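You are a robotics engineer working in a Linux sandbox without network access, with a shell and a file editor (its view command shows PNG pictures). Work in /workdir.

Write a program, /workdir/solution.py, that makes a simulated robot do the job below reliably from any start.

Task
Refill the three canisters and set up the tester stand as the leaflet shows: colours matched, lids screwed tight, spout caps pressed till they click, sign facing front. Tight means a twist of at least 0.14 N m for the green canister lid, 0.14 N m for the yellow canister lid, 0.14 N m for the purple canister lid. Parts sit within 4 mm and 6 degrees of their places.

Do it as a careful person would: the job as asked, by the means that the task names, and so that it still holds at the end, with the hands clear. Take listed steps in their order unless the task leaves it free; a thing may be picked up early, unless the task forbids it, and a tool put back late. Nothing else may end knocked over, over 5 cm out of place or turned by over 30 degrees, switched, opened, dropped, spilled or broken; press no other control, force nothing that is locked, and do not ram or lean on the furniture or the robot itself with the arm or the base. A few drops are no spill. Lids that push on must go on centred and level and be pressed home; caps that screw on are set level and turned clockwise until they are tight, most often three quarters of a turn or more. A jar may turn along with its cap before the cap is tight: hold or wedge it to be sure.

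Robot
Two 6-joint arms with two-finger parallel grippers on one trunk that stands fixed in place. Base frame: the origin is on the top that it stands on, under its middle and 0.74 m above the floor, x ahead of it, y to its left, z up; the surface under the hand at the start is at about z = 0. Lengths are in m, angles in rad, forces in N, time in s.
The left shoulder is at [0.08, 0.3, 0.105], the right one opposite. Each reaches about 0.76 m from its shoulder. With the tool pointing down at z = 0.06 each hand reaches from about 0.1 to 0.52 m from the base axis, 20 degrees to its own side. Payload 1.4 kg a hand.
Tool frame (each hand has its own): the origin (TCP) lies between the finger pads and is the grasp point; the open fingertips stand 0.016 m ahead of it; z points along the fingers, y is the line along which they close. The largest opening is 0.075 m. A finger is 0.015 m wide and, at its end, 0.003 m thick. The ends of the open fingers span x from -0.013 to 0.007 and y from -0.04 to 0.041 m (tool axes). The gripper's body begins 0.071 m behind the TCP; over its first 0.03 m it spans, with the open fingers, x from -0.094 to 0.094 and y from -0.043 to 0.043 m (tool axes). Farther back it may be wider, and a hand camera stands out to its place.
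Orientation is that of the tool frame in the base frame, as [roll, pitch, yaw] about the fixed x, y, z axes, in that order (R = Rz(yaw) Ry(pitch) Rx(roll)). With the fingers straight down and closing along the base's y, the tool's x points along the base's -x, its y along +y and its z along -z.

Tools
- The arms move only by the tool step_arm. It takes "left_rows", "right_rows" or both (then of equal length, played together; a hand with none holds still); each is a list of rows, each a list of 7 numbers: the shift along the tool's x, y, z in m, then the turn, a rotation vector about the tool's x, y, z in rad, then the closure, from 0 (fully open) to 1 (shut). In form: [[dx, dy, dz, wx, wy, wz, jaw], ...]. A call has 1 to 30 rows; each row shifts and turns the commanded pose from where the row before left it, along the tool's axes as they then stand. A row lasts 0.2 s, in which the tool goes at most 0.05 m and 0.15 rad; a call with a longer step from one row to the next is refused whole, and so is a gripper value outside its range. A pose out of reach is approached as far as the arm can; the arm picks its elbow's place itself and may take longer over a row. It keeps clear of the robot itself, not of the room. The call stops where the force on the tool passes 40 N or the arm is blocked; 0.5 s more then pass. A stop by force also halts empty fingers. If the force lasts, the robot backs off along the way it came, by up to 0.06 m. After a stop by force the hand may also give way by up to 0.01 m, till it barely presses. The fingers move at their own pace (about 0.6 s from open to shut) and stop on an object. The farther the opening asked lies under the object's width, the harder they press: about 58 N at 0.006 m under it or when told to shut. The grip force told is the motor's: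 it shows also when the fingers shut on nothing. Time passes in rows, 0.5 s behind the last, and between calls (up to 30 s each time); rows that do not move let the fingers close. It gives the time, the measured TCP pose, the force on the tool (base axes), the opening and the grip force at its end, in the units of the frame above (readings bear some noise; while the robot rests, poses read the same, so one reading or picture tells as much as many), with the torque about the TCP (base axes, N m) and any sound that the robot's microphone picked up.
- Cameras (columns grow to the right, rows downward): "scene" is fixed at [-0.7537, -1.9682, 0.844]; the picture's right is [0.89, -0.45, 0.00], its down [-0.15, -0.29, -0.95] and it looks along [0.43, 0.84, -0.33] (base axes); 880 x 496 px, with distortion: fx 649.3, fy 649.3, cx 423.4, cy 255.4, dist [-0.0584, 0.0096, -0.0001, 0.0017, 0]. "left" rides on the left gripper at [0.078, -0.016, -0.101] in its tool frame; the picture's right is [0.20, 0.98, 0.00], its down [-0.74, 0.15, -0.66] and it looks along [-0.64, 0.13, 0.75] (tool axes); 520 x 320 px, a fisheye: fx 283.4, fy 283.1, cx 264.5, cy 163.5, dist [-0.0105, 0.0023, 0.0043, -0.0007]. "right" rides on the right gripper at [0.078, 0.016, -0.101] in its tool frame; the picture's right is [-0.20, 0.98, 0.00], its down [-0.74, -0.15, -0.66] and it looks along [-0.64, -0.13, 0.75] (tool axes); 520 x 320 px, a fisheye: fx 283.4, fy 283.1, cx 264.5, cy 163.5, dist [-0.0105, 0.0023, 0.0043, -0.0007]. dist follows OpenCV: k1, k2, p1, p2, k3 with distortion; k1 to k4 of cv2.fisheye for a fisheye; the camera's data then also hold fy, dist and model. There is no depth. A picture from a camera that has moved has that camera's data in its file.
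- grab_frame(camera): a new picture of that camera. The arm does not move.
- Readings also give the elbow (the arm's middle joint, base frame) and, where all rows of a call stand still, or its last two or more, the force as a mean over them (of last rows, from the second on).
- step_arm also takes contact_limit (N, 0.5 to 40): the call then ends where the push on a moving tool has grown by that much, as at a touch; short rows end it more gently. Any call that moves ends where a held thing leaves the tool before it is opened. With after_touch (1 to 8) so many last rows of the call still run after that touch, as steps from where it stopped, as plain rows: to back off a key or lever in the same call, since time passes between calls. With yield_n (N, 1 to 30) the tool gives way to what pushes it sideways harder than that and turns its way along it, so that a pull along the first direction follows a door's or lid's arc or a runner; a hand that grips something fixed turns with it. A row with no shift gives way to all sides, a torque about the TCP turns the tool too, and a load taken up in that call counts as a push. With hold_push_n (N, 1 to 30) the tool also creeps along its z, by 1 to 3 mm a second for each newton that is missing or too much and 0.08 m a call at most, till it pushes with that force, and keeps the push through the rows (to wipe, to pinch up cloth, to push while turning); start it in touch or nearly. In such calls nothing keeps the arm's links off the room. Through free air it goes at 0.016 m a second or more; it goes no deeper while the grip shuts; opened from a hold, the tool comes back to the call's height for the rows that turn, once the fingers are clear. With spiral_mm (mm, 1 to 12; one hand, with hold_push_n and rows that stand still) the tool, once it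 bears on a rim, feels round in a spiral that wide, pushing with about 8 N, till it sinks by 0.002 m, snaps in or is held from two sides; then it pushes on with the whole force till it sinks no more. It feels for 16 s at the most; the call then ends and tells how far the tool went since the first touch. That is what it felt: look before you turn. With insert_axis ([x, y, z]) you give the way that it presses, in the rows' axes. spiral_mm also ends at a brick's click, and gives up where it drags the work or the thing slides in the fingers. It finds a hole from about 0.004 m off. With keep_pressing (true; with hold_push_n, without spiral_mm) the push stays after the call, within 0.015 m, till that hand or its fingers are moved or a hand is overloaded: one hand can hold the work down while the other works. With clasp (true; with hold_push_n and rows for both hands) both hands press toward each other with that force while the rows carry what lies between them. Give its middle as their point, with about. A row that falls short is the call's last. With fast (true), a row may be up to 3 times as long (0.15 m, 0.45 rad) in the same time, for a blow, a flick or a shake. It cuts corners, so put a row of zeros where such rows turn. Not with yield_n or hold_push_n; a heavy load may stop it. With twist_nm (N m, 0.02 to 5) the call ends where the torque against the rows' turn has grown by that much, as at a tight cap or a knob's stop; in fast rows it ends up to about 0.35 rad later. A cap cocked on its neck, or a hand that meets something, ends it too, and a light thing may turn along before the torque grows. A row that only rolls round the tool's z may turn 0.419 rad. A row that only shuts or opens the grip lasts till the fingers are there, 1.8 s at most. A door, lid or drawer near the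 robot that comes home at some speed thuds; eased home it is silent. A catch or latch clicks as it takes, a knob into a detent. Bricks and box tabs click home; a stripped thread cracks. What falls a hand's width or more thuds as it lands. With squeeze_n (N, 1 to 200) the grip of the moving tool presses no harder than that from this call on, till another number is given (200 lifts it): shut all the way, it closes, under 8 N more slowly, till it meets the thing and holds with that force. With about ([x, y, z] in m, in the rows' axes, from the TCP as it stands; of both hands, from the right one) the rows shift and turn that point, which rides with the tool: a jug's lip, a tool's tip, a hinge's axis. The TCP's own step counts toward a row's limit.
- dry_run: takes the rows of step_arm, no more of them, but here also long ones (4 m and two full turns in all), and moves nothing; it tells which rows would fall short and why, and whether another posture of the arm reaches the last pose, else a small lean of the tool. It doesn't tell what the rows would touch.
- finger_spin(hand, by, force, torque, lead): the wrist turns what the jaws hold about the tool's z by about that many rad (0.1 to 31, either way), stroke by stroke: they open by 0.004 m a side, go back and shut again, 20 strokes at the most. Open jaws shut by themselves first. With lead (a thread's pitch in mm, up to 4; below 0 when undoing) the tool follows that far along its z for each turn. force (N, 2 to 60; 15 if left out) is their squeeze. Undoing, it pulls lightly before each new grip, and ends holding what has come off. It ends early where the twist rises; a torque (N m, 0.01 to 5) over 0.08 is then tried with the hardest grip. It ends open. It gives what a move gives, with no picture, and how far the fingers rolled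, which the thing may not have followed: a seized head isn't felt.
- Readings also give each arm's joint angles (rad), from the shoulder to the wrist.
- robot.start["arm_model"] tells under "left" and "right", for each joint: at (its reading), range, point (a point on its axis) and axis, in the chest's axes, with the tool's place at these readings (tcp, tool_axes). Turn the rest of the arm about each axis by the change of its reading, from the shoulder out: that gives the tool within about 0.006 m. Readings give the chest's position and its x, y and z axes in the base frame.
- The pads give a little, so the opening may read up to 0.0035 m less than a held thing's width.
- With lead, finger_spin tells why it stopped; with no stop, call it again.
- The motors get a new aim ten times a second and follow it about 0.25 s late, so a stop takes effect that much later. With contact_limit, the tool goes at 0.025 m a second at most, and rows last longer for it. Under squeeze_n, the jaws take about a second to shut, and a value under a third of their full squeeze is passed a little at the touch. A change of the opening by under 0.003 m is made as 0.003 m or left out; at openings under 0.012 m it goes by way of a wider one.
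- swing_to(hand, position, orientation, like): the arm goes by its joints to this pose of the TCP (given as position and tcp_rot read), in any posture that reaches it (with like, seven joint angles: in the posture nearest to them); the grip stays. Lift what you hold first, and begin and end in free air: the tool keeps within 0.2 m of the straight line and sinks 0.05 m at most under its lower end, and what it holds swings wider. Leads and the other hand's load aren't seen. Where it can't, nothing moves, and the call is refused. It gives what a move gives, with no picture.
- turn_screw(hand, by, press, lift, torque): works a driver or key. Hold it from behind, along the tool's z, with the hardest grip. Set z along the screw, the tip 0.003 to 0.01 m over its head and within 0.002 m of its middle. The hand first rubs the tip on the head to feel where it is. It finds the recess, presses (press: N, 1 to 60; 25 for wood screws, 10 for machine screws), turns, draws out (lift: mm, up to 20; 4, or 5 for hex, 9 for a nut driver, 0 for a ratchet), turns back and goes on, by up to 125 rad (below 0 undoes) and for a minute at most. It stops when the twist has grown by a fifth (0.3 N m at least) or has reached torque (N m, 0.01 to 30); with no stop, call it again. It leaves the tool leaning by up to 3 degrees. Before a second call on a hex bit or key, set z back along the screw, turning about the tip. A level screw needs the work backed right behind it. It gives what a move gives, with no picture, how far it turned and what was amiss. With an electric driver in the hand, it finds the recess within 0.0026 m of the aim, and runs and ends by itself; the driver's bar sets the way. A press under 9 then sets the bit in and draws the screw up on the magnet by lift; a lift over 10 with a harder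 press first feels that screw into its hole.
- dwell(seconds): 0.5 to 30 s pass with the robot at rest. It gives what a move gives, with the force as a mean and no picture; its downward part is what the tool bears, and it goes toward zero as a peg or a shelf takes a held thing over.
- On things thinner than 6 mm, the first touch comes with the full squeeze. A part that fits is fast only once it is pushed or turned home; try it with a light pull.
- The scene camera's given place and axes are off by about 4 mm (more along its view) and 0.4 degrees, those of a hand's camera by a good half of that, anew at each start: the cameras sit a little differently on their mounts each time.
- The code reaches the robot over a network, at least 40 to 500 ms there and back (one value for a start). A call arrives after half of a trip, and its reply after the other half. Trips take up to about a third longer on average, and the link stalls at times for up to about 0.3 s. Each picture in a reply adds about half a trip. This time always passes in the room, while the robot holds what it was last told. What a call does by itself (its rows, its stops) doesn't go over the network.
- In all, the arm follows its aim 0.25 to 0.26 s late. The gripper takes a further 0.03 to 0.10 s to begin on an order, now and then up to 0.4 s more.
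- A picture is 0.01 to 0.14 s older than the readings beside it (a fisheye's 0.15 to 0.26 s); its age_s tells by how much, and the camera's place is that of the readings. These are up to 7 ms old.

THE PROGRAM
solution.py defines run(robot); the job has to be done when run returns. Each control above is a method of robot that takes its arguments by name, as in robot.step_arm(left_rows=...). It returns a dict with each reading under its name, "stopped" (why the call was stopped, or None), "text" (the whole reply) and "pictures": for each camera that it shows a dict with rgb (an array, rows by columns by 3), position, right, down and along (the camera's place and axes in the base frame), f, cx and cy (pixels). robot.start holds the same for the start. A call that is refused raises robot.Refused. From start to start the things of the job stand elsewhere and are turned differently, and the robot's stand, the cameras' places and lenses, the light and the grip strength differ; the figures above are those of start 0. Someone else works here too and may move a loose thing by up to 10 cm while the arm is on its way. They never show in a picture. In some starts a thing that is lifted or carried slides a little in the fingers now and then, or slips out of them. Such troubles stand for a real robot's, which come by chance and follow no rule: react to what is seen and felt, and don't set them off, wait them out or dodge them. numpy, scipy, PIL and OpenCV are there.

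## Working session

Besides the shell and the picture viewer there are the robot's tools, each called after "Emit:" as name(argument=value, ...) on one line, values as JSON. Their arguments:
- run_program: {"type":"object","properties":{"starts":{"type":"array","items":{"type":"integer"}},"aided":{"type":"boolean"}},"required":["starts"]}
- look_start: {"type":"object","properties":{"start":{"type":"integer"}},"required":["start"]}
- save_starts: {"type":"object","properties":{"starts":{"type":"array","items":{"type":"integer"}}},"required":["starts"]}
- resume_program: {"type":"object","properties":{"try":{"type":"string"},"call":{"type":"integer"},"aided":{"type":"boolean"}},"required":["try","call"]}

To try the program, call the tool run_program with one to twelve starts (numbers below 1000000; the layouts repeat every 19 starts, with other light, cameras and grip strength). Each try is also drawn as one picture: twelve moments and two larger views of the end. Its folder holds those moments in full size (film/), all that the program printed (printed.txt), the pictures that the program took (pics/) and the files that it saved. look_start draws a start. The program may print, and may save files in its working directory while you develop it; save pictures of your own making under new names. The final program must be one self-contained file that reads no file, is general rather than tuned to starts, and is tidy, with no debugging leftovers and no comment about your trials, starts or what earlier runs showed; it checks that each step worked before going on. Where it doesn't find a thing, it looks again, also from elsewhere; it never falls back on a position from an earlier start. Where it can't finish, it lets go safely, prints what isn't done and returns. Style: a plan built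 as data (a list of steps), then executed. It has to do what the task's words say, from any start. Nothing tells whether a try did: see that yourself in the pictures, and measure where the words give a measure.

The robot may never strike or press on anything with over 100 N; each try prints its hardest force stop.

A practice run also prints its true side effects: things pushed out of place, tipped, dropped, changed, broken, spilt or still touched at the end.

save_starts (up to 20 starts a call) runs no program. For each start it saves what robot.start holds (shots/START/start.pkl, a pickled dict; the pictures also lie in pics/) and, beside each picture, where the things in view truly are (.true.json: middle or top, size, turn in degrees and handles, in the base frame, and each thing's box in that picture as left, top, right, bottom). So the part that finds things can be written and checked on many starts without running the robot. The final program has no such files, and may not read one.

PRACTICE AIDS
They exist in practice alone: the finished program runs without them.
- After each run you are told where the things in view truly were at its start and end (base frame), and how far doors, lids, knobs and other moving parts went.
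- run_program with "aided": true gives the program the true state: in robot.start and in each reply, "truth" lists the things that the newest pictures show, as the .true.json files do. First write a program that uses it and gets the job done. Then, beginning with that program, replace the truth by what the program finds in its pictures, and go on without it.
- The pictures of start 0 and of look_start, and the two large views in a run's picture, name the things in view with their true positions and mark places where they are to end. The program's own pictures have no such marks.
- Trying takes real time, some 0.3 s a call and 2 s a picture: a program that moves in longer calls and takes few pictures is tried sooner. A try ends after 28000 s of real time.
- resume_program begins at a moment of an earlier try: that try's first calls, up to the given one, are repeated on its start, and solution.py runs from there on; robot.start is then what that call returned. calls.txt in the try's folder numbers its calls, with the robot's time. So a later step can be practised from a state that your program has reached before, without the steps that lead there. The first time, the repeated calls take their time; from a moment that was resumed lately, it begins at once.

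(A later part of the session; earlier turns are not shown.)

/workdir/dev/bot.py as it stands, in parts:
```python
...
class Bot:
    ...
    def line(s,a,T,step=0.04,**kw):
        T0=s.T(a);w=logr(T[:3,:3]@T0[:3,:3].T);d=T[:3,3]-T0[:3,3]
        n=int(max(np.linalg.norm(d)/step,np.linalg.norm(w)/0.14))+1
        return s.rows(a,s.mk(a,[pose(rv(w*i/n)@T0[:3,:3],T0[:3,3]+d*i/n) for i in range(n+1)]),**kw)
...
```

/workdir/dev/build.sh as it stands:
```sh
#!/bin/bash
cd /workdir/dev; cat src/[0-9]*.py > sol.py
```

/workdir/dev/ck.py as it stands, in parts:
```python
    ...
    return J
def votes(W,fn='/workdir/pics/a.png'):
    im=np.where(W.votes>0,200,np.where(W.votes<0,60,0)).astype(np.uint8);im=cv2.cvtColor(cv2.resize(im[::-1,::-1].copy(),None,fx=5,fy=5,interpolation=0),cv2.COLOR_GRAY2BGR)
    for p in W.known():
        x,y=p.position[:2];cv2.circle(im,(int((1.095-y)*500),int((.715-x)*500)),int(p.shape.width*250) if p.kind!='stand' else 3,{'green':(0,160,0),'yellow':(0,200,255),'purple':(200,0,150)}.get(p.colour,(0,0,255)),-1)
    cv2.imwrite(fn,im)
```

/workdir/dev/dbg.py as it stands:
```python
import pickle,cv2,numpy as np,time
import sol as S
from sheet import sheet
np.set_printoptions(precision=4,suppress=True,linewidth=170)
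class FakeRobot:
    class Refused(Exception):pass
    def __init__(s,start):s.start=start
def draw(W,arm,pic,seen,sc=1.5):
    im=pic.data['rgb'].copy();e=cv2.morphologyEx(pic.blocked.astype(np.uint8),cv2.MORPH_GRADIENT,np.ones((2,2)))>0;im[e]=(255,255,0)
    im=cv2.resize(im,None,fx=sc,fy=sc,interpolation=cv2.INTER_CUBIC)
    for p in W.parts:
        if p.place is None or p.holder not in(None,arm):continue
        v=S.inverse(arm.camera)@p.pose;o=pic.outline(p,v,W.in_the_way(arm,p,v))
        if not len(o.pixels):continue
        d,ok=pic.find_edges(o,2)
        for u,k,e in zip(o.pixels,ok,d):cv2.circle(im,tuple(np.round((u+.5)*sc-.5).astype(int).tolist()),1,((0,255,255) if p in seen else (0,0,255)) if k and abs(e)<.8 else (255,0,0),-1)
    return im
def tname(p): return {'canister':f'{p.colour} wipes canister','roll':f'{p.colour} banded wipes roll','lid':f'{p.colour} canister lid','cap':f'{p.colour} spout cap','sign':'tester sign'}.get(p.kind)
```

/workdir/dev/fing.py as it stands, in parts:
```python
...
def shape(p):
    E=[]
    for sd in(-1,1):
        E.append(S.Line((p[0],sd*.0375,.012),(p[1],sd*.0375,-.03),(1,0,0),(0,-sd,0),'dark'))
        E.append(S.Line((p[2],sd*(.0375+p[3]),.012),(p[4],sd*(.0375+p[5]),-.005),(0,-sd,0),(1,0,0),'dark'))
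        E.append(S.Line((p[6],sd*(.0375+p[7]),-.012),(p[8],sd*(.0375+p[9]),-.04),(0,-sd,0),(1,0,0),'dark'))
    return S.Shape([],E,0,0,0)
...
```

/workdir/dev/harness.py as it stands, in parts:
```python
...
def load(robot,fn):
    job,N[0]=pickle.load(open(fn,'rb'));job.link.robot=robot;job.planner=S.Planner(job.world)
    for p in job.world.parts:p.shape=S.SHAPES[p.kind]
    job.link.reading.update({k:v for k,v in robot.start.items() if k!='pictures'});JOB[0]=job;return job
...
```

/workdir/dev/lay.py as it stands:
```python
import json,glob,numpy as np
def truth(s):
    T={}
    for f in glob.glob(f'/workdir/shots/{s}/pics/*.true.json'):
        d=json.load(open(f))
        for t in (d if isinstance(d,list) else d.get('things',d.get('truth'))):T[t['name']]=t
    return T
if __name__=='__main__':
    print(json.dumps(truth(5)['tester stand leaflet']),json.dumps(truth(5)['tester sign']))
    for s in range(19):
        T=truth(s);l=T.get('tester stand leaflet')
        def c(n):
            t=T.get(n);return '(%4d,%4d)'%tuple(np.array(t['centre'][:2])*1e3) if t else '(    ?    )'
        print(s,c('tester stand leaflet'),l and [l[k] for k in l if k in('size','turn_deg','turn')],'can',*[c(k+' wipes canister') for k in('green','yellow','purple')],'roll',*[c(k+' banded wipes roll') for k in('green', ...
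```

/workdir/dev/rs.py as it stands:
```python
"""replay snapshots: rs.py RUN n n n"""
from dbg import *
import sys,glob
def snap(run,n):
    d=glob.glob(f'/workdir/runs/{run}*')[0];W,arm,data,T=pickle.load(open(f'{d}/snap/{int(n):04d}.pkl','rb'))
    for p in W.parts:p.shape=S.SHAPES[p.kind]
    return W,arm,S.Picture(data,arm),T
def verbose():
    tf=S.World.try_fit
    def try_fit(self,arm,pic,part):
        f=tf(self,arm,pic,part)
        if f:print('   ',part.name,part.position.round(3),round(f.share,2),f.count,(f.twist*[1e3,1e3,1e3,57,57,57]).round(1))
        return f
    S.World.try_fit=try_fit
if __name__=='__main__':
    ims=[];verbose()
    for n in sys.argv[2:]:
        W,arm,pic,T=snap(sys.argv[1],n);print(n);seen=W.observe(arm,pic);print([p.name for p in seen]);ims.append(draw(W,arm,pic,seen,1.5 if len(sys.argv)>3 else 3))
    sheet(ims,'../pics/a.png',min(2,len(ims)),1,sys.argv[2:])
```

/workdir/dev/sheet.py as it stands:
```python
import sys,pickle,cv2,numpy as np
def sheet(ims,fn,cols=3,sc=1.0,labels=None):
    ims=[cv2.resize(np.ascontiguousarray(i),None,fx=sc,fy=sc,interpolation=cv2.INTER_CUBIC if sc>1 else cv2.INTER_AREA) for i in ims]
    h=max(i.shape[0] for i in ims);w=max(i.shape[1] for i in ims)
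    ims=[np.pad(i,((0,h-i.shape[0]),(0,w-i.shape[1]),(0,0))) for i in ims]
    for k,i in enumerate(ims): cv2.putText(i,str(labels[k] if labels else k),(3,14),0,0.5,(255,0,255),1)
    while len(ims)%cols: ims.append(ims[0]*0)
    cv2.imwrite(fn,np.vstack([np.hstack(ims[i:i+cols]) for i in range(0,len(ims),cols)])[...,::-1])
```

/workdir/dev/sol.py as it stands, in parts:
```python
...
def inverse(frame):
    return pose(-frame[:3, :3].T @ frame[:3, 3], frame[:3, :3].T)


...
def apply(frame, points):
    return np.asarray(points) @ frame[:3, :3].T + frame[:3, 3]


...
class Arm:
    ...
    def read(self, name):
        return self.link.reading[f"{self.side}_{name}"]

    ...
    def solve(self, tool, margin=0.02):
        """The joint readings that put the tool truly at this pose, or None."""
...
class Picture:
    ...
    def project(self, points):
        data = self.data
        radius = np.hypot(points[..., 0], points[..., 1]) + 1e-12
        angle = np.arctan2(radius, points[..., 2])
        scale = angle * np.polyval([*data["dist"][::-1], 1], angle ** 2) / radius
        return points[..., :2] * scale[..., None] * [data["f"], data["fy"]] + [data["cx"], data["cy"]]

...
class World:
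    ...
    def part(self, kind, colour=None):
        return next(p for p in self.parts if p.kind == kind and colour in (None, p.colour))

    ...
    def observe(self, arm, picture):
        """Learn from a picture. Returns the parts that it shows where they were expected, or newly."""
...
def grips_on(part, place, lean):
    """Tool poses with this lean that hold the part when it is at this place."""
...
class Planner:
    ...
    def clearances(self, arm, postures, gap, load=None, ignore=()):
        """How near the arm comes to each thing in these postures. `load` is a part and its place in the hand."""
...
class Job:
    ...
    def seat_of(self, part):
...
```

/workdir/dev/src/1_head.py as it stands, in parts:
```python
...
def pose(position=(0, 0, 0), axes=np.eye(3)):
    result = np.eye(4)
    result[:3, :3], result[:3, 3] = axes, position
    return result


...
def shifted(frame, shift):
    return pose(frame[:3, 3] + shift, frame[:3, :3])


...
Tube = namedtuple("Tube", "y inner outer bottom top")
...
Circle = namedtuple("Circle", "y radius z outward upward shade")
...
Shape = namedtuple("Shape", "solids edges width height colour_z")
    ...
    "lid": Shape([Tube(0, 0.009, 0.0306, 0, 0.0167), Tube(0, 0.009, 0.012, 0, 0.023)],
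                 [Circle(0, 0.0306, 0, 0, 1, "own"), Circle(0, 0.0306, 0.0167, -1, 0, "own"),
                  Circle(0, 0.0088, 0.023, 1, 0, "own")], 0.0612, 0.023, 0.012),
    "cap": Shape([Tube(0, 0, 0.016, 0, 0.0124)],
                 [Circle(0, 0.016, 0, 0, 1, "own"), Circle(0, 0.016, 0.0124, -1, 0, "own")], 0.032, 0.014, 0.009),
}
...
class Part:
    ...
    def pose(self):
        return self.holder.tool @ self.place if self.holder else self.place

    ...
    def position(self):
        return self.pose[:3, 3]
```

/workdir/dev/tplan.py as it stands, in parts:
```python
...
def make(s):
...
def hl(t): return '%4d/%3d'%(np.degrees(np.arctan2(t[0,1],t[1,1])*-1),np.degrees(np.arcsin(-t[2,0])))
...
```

```bash
cd /workdir/runs; grep -vE "/travel|steer/move" 018_start5/trace.txt | cut -c1-190 | sed 's/\[[a-z ]*\]//; s/  */ /g' | tail -52; ls 018_start5/ck*
```

```text
#424 put_down/insert/move 1 {'contact_limit': 10} l p[451.5 292.6 17.9] F[-1. -1. 0.] M[0.01, 0.04, 0.02] g32.0/9.6 
#425 look l d0.0/0.00 held[1.1 0.3 8. ] true[0.457, 0.287, 0.007] tilt1
#426 ut_down/let_go/set_gap 1 l p[451.4 292.6 18.2] F[ 1. 0. -0.] M[0.01, 0.0, -0.03] g46.0/0.0 
#427 look l d0.3/0.02 true[0.457, 0.287, 0.007] tilt0
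#428 put_down/let_go/move 1 l p[451.6 293.6 49.7] F[-1. 0. -1.] M[0.06, -0.04, 0.03] g46.0/0.0 
#429 look l d0.3/0.05 true[0.457, 0.287, 0.007] tilt0
#431 look l d1.0/0.18 true[0.457, 0.287, 0.007] tilt0
#432 take/approach/move 2 l p[451.7 288.6 26.5] F[4. 0. 1.] M[-0.03, 0.06, 0.04] g55.0/0.0 
#435 look l d0.6/0.15 true[0.457, 0.287, 0.007] tilt0
#437 take/grip/set_gap 1 {'squeeze_n': 14} l p[448.7 288. 22.3] F[-1. 0. 2.] M[-0.02, -0.01, 0.02] g32.0/15.2 
#438 take/move 1 l p[447.6 287.2 52.4] F[-5. 0. -1.] M[-0.04, -0.06, 0.0] g32.0/15.2 
#439 look l d0.2/0.06 held[-0.8 -0.1 10.4] true[0.455, 0.286, 0.037] tilt1
#441 look l d0.5/0.19 seat[-2. 2.5 26.1] tilt[-0.5 -1.4] held[-0.6 -0.2 10.1] true[0.34, 0.127, 0.14] tilt1
#444 look l d0.5/0.04 seat[-0.1 -1.7 12.8] tilt[0.2 0.9] held[-0.5 -0.2 9.9] true[0.335, 0.126, 0.127] tilt1
#447 look l d0.4/0.13 seat[ 1.1 -0.1 8.7] tilt[0.1 0.6] held[-0.5 -0.2 10. ] true[0.336, 0.124, 0.123] tilt1
#448 press 1 l p[331.8 124.6 132.8] F[ 2. -1. 4.] M[0.03, -0.05, 0.03] g32.0/15.0 
#449 look l d1.0/0.14 seat[ 1. -0.7 3.6] tilt[0. 0.6] held[-0.5 -0.2 9.9] true[0.336, 0.125, 0.118] tilt1
#450 press 1 l p[331. 124.9 132.3] F[1. 0. 4.] M[0.05, 0.02, -0.01] g32.0/15.7 
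#451 look l d0.8/0.18 seat[ 0.8 -0.5 3.4] tilt[0. 0.5] held[-0.5 -0.2 9.9] true[0.336, 0.125, 0.118] tilt1
#452 press 1 l p[331.7 124.2 132.2] F[ 1. -2. 10.] M[0.02, 0.02, 0.01] g32.0/15.2 
#453 look l d0.4/0.04 seat[ 0.7 -0.3 3.1] tilt[0.1 0.3] held[-0.4 -0.2 9.8] true[0.336, 0.125, 0.117] tilt1
#454 press 1 l p[331.4 124.9 130.8] F[ 0. -1. 13.] M[0.04, 0.01, -0.02] g32.0/15.6 heard: snap
#455 look l d0.8/0.13 seat[ 0.7 -0.4 2. ] tilt[0.1 0.3] held[-0.4 -0.2 9.8] true[0.336, 0.125, 0.116] tilt1
#456 press 1 l p[331.4 124.2 130.8] F[-1. -1. 14.] M[-0.01, 0.01, 0.01] g32.0/15.1 
#457 look l d0.5/0.09 seat[ 0.8 -0.4 1.9] tilt[0.1 0.3] held[-0.4 -0.2 9.8] true[0.336, 0.125, 0.116] tilt1
#458 press 1 l p[331.1 124.6 130.2] F[-1. -2. 18.] M[-0.04, 0.03, 0.01] g32.0/15.2 
#459 look l d0.6/0.11 seat[ 0.7 -0.6 1.4] tilt[0.3 0.4] held[-0.4 -0.2 9.7] true[0.336, 0.125, 0.116] tilt0
#460 press 1 l p[331.6 124. 129.8] F[-0. -1. 22.] M[0.01, 0.05, 0.04] g32.0/14.8 
#461 look l d0.5/0.04 seat[ 0.7 -0.4 1. ] tilt[0.3 0.4] held[-0.4 -0.2 9.7] true[0.337, 0.125, 0.116] tilt0
#462 press 1 l p[330.3 125.1 126.6] F[-1. -1. 26.] M[-0.09, -0.05, -0.01] g32.0/14.5 
#463 look l d0.7/0.13 seat[ 0. -1.2 -2. ] tilt[0.5 1. ] held[-0.4 -0.2 9.6] true[0.337, 0.125, 0.116] tilt0
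#464 press 2 l p[330.2 121.6 133.7] F[ 2. -1. 6.] M[0.01, -0.04, -0.01] g32.0/14.5 
#465 let_go/set_gap 1 l p[330.9 123.8 132. ] F[ 1. -1. 1.] M[-0.01, 0.01, -0.03] g46.0/0.0 
#466 look l d2.6/0.52 seat[3.2 0.1 6.8] tilt[-0.7 -0. ] true[0.336, 0.125, 0.117] tilt0
#467 let_go/move 1 l p[329.9 125.5 161.8] F[-3. 1. -3.] M[-0.04, -0.01, -0.01] g46.0/0.0 
#468 look l d1.3/0.10 seat[ 2.5 -0.5 5.7] tilt[-0.8 -0.1] true[0.336, 0.125, 0.117] tilt0
left yellow lid 169.99999999999997
#471 look l d2.8/0.55 true[0.296, -0.166, 0.007] tilt0
#472 take/approach/move 2 l p[ 296.9 -164.4 20.7] F[ 2. -4. 1.] M[0.02, 0.05, -0.02] g55.0/0.1 
#473 look l d1.1/0.17 true[0.296, -0.166, 0.007] tilt0
#475 take/grip/set_gap 1 {'squeeze_n': 14} l p[ 295.9 -166.1 15.9] F[ 1. -4. 1.] M[0.04, 0.02, 0.02] g32.0/16.3 
#476 take/move 1 l p[ 295.3 -165. 54.2] F[-2. 8. -1.] M[-0.07, 0.07, -0.01] g32.0/16.1 
#477 look l d1.3/0.06 held[ 0.6 -0.1 4. ] true[0.296, -0.165, 0.047] tilt0
Traceback (most recent call last):
 File "/workdir/dev/harness.py", line 68, in run
 try: f(robot);msg='ok'
 ~^^^^^^^
 File "solution.py", line 12, in run
 reach=job.planner.to_leave(arm,cap,cap.place,seat);yaw=S.inverse(seat.release())@reach.tool@cap.place
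 ~~~~~~~~~~~~~~~~~~~~~~~~~^~~~~~~~~~~
ValueError: matmul: Input operand 1 does not have enough dimensions (has 0, gufunc core with signature (n?,k),(k,m?)->(n?,m?) requires 1)

018_start5/ck0403.pkl
018_start5/ck0447.pkl
018_start5/ck0468.pkl
```

```bash
cd /workdir/dev; cat > dz.py <<'E'
from dbg import *
import sys,glob
import matplotlib;matplotlib.use('Agg');import matplotlib.pyplot as plt
fig,ax=plt.subplots(2,3,figsize=(15,8));ax=ax.ravel()
for run in sys.argv[1:]:
    K=pickle.load(open(f'/workdir/runs/{run}/klog.pkl','rb'));tr={int(l.split()[0][1:]):l for l in open(f'/workdir/runs/{run}/trace.txt') if l.startswith('#')}
    last={};D=[]
    for n,side,q,qa,err,F,M,_ in K:
        if qa is None:continue
        qa=qa+err[S.OFFSETS]+err[S.PLAY]
        if side in last and 'steer' in tr[n] and side=='left': D.append([qa-last[side],q-last[side]])
        last[side]=q
    D=np.array(D)*1e3
    for j in range(6): ax[j].plot(D[:,0,j],D[:,1,j],'.',ms=4);ax[j].set_xlim(-60,60);ax[j].set_ylim(-45,45);ax[j].grid(True);ax[j].plot([-45,45],[-45,45],'k',lw=.3)
plt.tight_layout();plt.savefig('/workdir/pics/a.png',dpi=90)
E
python3 dz.py 017_start5 017_start10 016_start7 016_start0
```

```text
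Traceback (most recent call last):
  File "/workdir/dev/dz.py", line 3, in <module>
    import matplotlib;matplotlib.use('Agg');import matplotlib.pyplot as plt
    ^^^^^^^^^^^^^^^^^
ModuleNotFoundError: No module named 'matplotlib'
```

```bash
cd /workdir/dev; cat > dz.py <<'E'
from dbg import *
import sys,glob
ims=[np.full((400,500,3),255,np.uint8) for _ in range(6)]
for im in ims:
    for v in range(-50,51,10):
        cv2.line(im,(250+5*v,0),(250+5*v,400),(215,)*3 if v else (90,)*3);cv2.line(im,(0,200-5*v),(500,200-5*v),(215,)*3 if v else (90,)*3)
    cv2.line(im,(50,400),(450,0),(150,)*3)
cols=[(255,0,0),(0,150,0),(0,0,255),(0,0,0),(200,120,0),(200,0,200)]
for k,(run,sd) in enumerate(a.split(':') for a in sys.argv[1:]):
    K=pickle.load(open(f'/workdir/runs/{run}/klog.pkl','rb'));tr={int(l.split()[0][1:]):l for l in open(f'/workdir/runs/{run}/trace.txt') if l.startswith('#')}
    last={}
    for n,side,q,qa,err,F,M,_ in K:
        if qa is None:continue
        qa=qa+err[S.OFFSETS]+err[S.PLAY]
        if side in last and 'steer' in tr[n] and side[0]==sd:
            for j in range(6):cv2.circle(ims[j],(int(250+5e3*(qa-last[side])[j]),int(200-5e3*(q-last[side])[j])),2,cols[k],-1)
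        last[side]=q
sheet(ims,'/workdir/pics/a.png',3,1,['j%d'%(j+1) for j in range(6)])
E
python3 dz.py 017_start5:l 017_start10:r 016_start7:l 017_start5:r
```

```text
(no output)
```

View /workdir/pics/a.png

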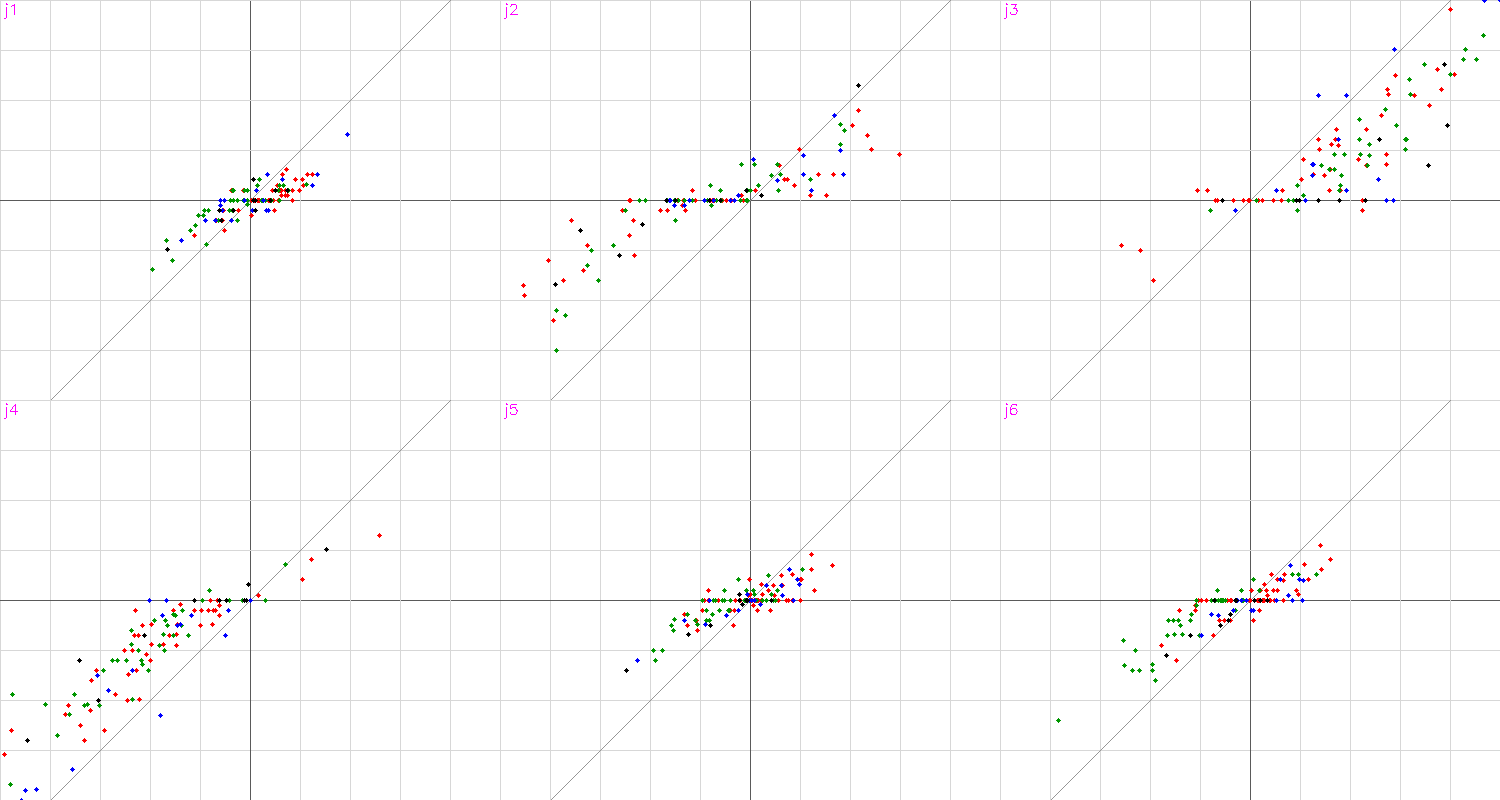

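```bash
cd /workdir/dev; cat dims.py; cat > crop.py <<'E'
from rs import *
# crop.py RUN kind colour half n...
run,kind,col,half=sys.argv[1:5];half=int(half);ims=[]
for n in sys.argv[5:]:
    W,arm,pic,T=snap(run,n);seen=W.observe(arm,pic);p=W.part(kind,None if col=='-' else col);sc=380/(2*half)
    c=pic.project(S.apply(S.inverse(arm.camera),S.apply(p.pose,S.UP*p.shape.height/2)));im=draw(W,arm,pic,seen,sc);im=np.pad(im,((400,400),(400,400),(0,0)))
    x,y=(c*sc+400).astype(int);ims.append(im[y-190:y+190,x-190:x+190])
sheet(ims,'/workdir/pics/a.png',4,1,sys.argv[5:])
E
python3 crop.py 018_start5 cap green 50 429 435 439 444 453 463 466 468
```

```text
"""dims.py KIND maxdist run run ..: fit each edge's radius and height"""
from rs import *
import os
kind=sys.argv[1];md=float(sys.argv[2]);D=[]
for run in sys.argv[3:]:
  for d in glob.glob(f'/workdir/runs/{run}*'):
    for f in sorted(glob.glob(d+'/snap/*.pkl'))[12:]:
        W,arm,data,T=pickle.load(open(f,'rb'))
        for p in W.parts:p.shape=S.SHAPES[p.kind]
        ps=[p for p in W.parts if p.kind==kind and p.place is not None and p.holder in(None,arm) and S.length(p.position-arm.camera[:3,3])<md and not(kind=='roll' and p.support)]
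        if not ps:continue
        pic=S.Picture(data,arm);W.account_for_motion(arm)
        for p in ps:
            m=W.sensitivity(arm,p);v=S.inverse(arm.camera)@p.pose
            D.append((pic,p,v,(m@W.covariance@m.T+S.FIT_NOISE)*(30 if p.holder or p.support else 2),W.in_the_way(arm,p,v)))
        if len(D)>110:break
sh=S.SHAPES[kind];E=list(sh.edges);idx=[(i,k) for i,e in enumerate(E) for k in(('radius','z') if isinstance(e,S.Circle) else ('radius',) if isinstance(e,S.Flank) else ())]
x=np.zeros(len(idx));print(len(D),'views')
def edges(x):
    F=list(E)
    for (i,k),d in zip(idx,x):F[i]=F[i]._replace(**{k:getattr(F[i],k)+d})
    return F
for it in range(4):
    H=np.eye(len(x))/.001**2;g=-H@x;st=np.zeros((len(E),2));shs=[]
    F=edges(x)
    for pic,p,v,SP,oth in D:
        p.shape=sh._replace(edges=F);f=pic.fit(p,v,SP,oth)
        if not f or f.share<.45:continue
        shs.append(f.share);v=v@S.twist_pose(f.twist);gr=max(1,.2/S.length(S.apply(v,S.UP*sh.colour_z)));R=[];Jp=[];Jt=[];w=[]
        for i,e in enumerate(F):
            p.shape=sh._replace(edges=[e]);o=pic.outline(p,v,oth)
            if not len(o.pixels):continue
            d,ok=pic.find_edges(o,np.round(2.5*gr));rt=np.einsum('na,nai->ni',o.normals,pic.pixel_rates(o.points,v));st[i]+=[(ok&(abs(d)<.8*gr)).sum(),len(d)]
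            out=o.points*[1,1,0]-[0,getattr(e,'y',0),0];out/=np.linalg.norm(out,axis=1)[:,None];j=np.zeros((len(d),len(x)))
            for c,(ii,k) in enumerate(idx):
                if ii==i:j[:,c]=rt[:,2] if k=='z' else (rt[:,:3]*out).sum(1)
            R.append(d+rt@f.twist);Jp.append(j);Jt.append(rt);w.append(ok/(1+(d/(gr*(1.2 if it<2 else .6)))**2)/gr**2)
        R=np.concatenate(R);Jp=np.vstack(Jp);Jt=np.vstack(Jt);w=np.concatenate(w)
        Ci=np.linalg.inv(np.diag(1/np.maximum(w,1e-6))+Jt@SP@Jt.T);H+=Jp.T@Ci@Jp;g+=Jp.T@Ci@R
    x+=np.linalg.solve(H,g);print(it,(x*1e3).round(2),np.percentile(shs,[10,50]).round(2))
for e,s in zip(edges(x),st):print(type(e).__name__,[round(float(v),4) for v in e[:3]] if not isinstance(e,S.Line) else '',e.shade,round(s[0]/max(s[1],1),2),int(s[1]))
```

View /workdir/pics/a.png

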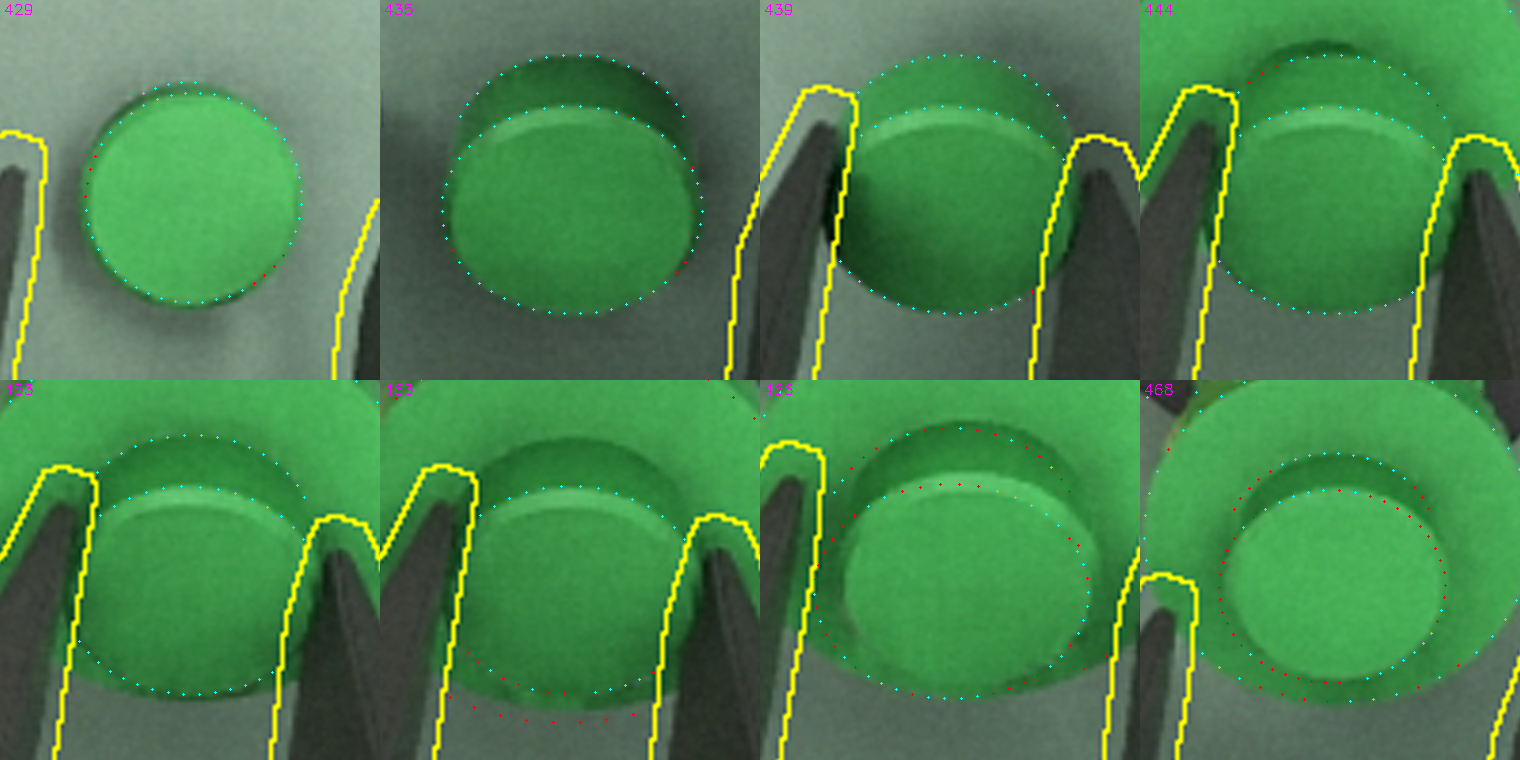

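```bash
cd /workdir/dev; sed -i 's/for f in sorted(glob.glob(d+.\/snap\/\*.pkl.))\[12:\]/for f in sorted(glob.glob(d+"\/snap\/*.pkl"))[int(os.environ.get("SKIP",12)):]/; s/and not(kind==.roll. and p.support)/and not(kind in("roll","cap") and p.support)/' dims.py; python3 dims.py cap 0.33 018_start5 017_start5 017_start10 016_start7 2>&1 | tail -4; python3 dims.py lid 0.22 017_start5 017_start10 | tail -5; grep -h "spout cap" /workdir/shots/5/pics/*.true.json | head -2 | cut -c1-300; python3 -c "
import lay;T=lay.truth(5)
for k in('green spout cap','green canister lid','tester sign','slotted block'):print(T[k])"
```

```text
2 [0.15 0.39 0.42 0.69] [0.84 0.93]
3 [0.15 0.4  0.42 0.69] [0.84 0.93]
Circle [0.0, 0.0162, 0.0004] own 0.9 850
Circle [0.0, 0.0164, 0.0131] own 0.93 1888
2 [ 0.07 -0.23  0.08  0.08 -0.01 -0.15] [0.87 0.95]
3 [ 0.07 -0.21  0.09  0.08 -0.01 -0.15] [0.86 0.95]
Circle [0.0, 0.0307, -0.0002] own 0.76 1013
Circle [0.0, 0.0307, 0.0168] own 0.96 2843
Circle [0.0, 0.0088, 0.0228] own 0.99 1367
{"time_s": 0.0, "things": [{"name": "green wipes canister", "centre": [0.415, 0.334, 0.05], "size": [0.054, 0.054, 0.1], "yaw": -91.0, "tilt": 0, "foot_top_z": [0.0, 0.1], "box": [275, 63, 370, 200]}, {"name": "green banded wipes roll", "centre": [0.168, -0.121, 0.051], "size": [0.044, 0.044, 0.101]
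{"time_s": 0.0, "things": [{"name": "green wipes canister", "centre": [0.415, 0.334, 0.05], "size": [0.054, 0.054, 0.1], "yaw": -91.0, "tilt": 0, "foot_top_z": [0.0, 0.1]}, {"name": "green banded wipes roll", "centre": [0.168, -0.121, 0.051], "size": [0.044, 0.044, 0.101], "yaw": -60.0, "tilt": 0, "
{'name': 'green spout cap', 'centre': [0.376, -0.166, 0.007], 'size': [0.033, 0.033, 0.014], 'yaw': -164.0, 'tilt': 0, 'foot_top_z': [0.0, 0.014]}
{'name': 'green canister lid', 'centre': [0.305, 0.476, 0.012], 'size': [0.062, 0.062, 0.023], 'yaw': -97.0, 'tilt': 0, 'foot_top_z': [0.0, 0.023], 'box': [440, -23, 525, 73]}
{'name': 'tester sign', 'centre': [0.167, 0.059, 0.028], 'size': [0.15, 0.003, 0.045], 'yaw': -100.0, 'tilt': 0, 'foot_top_z': [0.005, 0.05]}
{'name': 'slotted block', 'centre': [0.167, 0.059, 0.008], 'size': [0.1, 0.032, 0.015], 'yaw': -100.0, 'tilt': 0, 'foot_top_z': [0.0, 0.015]}
```

```bash
cd /workdir/dev; python3 - <<'E'
p='src/1_head.py';s=open(p).read()
s=s.replace('''Shape([Tube(0, 0, 0.016, 0, 0.0124)],
                 [Circle(0, 0.016, 0, 0, 1, "own"), Circle(0, 0.016, 0.0124, -1, 0, "own")], 0.032, 0.014, 0.009)''','''Shape([Tube(0, 0, 0.0163, 0, 0.013)],
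                 [Circle(0, 0.0163, 0.0003, 0, 1, "own"), Circle(0, 0.0164, 0.013, -1, 0, "own")], 0.0326, 0.014, 0.009)''')
s=s.replace('[Circle(0, 0.0306, 0, 0, 1, "own"), Circle(0, 0.0306, 0.0167, -1, 0, "own"),','[Circle(0, 0.0307, 0, 0, 1, "own"), Circle(0, 0.0307, 0.0168, -1, 0, "own"),')
open(p,'w').write(s)
E
./build.sh; cat > tsign.py <<'E'
from tplan import *
for s in range(19):
    J=make(s);W=J.world;P=J.planner
    for kind in('canister','roll','lid','cap'):
        for c in S.COLOURS:
            p=W.part(kind,c);seat=J.seat_of(p);p.place=S.shifted(seat.pose(),-S.UP*.005*(kind=='lid'));p.support=seat.support
    p=W.sign;seat=J.seat_of(p);o=[]
    for a in J.arms:
        for lean in S.LEANS:
            for t in S.grips_on(p,p.pose,lean):
                u=seat.pose()@S.inverse(p.pose)@t
                q=[a.solve(S.shifted(k,S.UP*h),.08) for k,h in((t,0),(t,.036),(u,0),(u,.06))]
                if all(k is not None for k in q):
                    cl=P.clearances(a,[q[2]],.011,ignore=[p]+J.arms);o.append((max(map(a.strain,q))+abs(lean)*4,f"{a.side[0]}{hl(u)} s{max(map(a.strain,q)):.1f} c{cl.min()*1e3:.0f}"))
    print(s,p.position[:2].round(2),round(W.stand.position[1],2),round(np.degrees(np.arctan2(p.pose[1,0],p.pose[0,0]))),*[k[1] for k in sorted(o)[:3]],sep=' | ')
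E
python3 tsign.py
```

```text
0 | [ 0.19 -0.07] | -0.07 | 0 | r  90/  0 s0.1 c5 | r  90/ 10 s0.1 c5 | l -90/ 10 s0.1 c5
1 | [ 0.19 -0.14] | -0.17 | 29 | r  90/  0 s0.1 c5 | r -89/  0 s0.7 c5 | r  90/ 10 s0.1 c5
2 | [ 0.17 -0.2 ] | -0.17 | -27 | r  90/  0 s0.1 c5 | r  90/ 10 s0.1 c5 | r  90/-10 s0.2 c-6
3 | [0.21 0.02] | -0.07 | 8 | r  90/  0 s0.1 c5 | r  90/ 10 s0.1 c5 | l -90/ 10 s0.1 c5
4 | [ 0.18 -0.02] | 0.03 | 18 | l -90/  0 s0.2 c5 | l -90/ 10 s0.0 c5 | r  90/  9 s0.0 c5
5 | [0.17 0.06] | 0.03 | -10 | l -90/  0 s0.2 c5 | r  90/ 10 s0.0 c5 | l -90/  9 s0.0 c5
6 | [0.18 0.16] | 0.08 | 16 | l -89/  0 s0.1 c5 | l -89/ 10 s0.1 c5 | r  90/ 19 s0.1 c7
7 | [0.2  0.43] | 0.33 | 1 | l  90/  0 s0.1 c5 | l  90/ -9 s0.2 c-6 | l  90/  9 s0.2 c5
8 | [0.18 0.11] | 0.03 | 38 | l -90/  0 s0.2 c5 | l -90/  9 s0.0 c5 | r  90/  9 s0.1 c5
9 | [0.17 0.06] | 0.03 | -11 | l -90/  0 s0.2 c5 | r  90/ 10 s0.0 c5 | l -90/ 10 s0.0 c5
10 | [ 0.18 -0.1 ] | -0.17 | -3 | r  90/  0 s0.1 c5 | r  90/ 10 s0.1 c5 | r  90/-10 s0.2 c-6
11 | [0.19 0.11] | 0.03 | 3 | l -90/  0 s0.2 c5 | r  90/  9 s0.0 c5 | l -90/ 10 s0.0 c5
12 | [ 0.19 -0.12] | -0.07 | -29 | r  90/  0 s0.1 c5 | r  90/ 10 s0.1 c5 | l -90/ 10 s0.1 c5
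13 | [ 0.16 -0.07] | -0.07 | -9 | r  90/  0 s0.1 c5 | r  90/ 10 s0.1 c5 | l -90/  9 s0.1 c5
14 | [0.2  0.11] | 0.03 | -1 | l -90/  0 s0.2 c5 | r  90/  9 s0.0 c5 | l -90/  9 s0.0 c5
15 | [0.17 0.  ] | -0.02 | 4 | r  90/  0 s0.2 c5 | l -90/ 10 s0.0 c5 | r  90/ 10 s0.0 c5
16 | [0.19 0.07] | 0.08 | 8 | l -90/  0 s0.1 c5 | l -90/ 10 s0.1 c5 | r  90/ 10 s0.2 c5
17 | [ 0.18 -0.01] | -0.07 | -3 | r  90/  0 s0.1 c5 | r  90/ 10 s0.1 c5 | l -90/ 10 s0.1 c5
18 | [0.21 0.06] | 0.13 | -8 | l -90/  0 s0.0 c5 | l -90/ 10 s0.1 c5 | l -90/-10 s0.3 c-6
```

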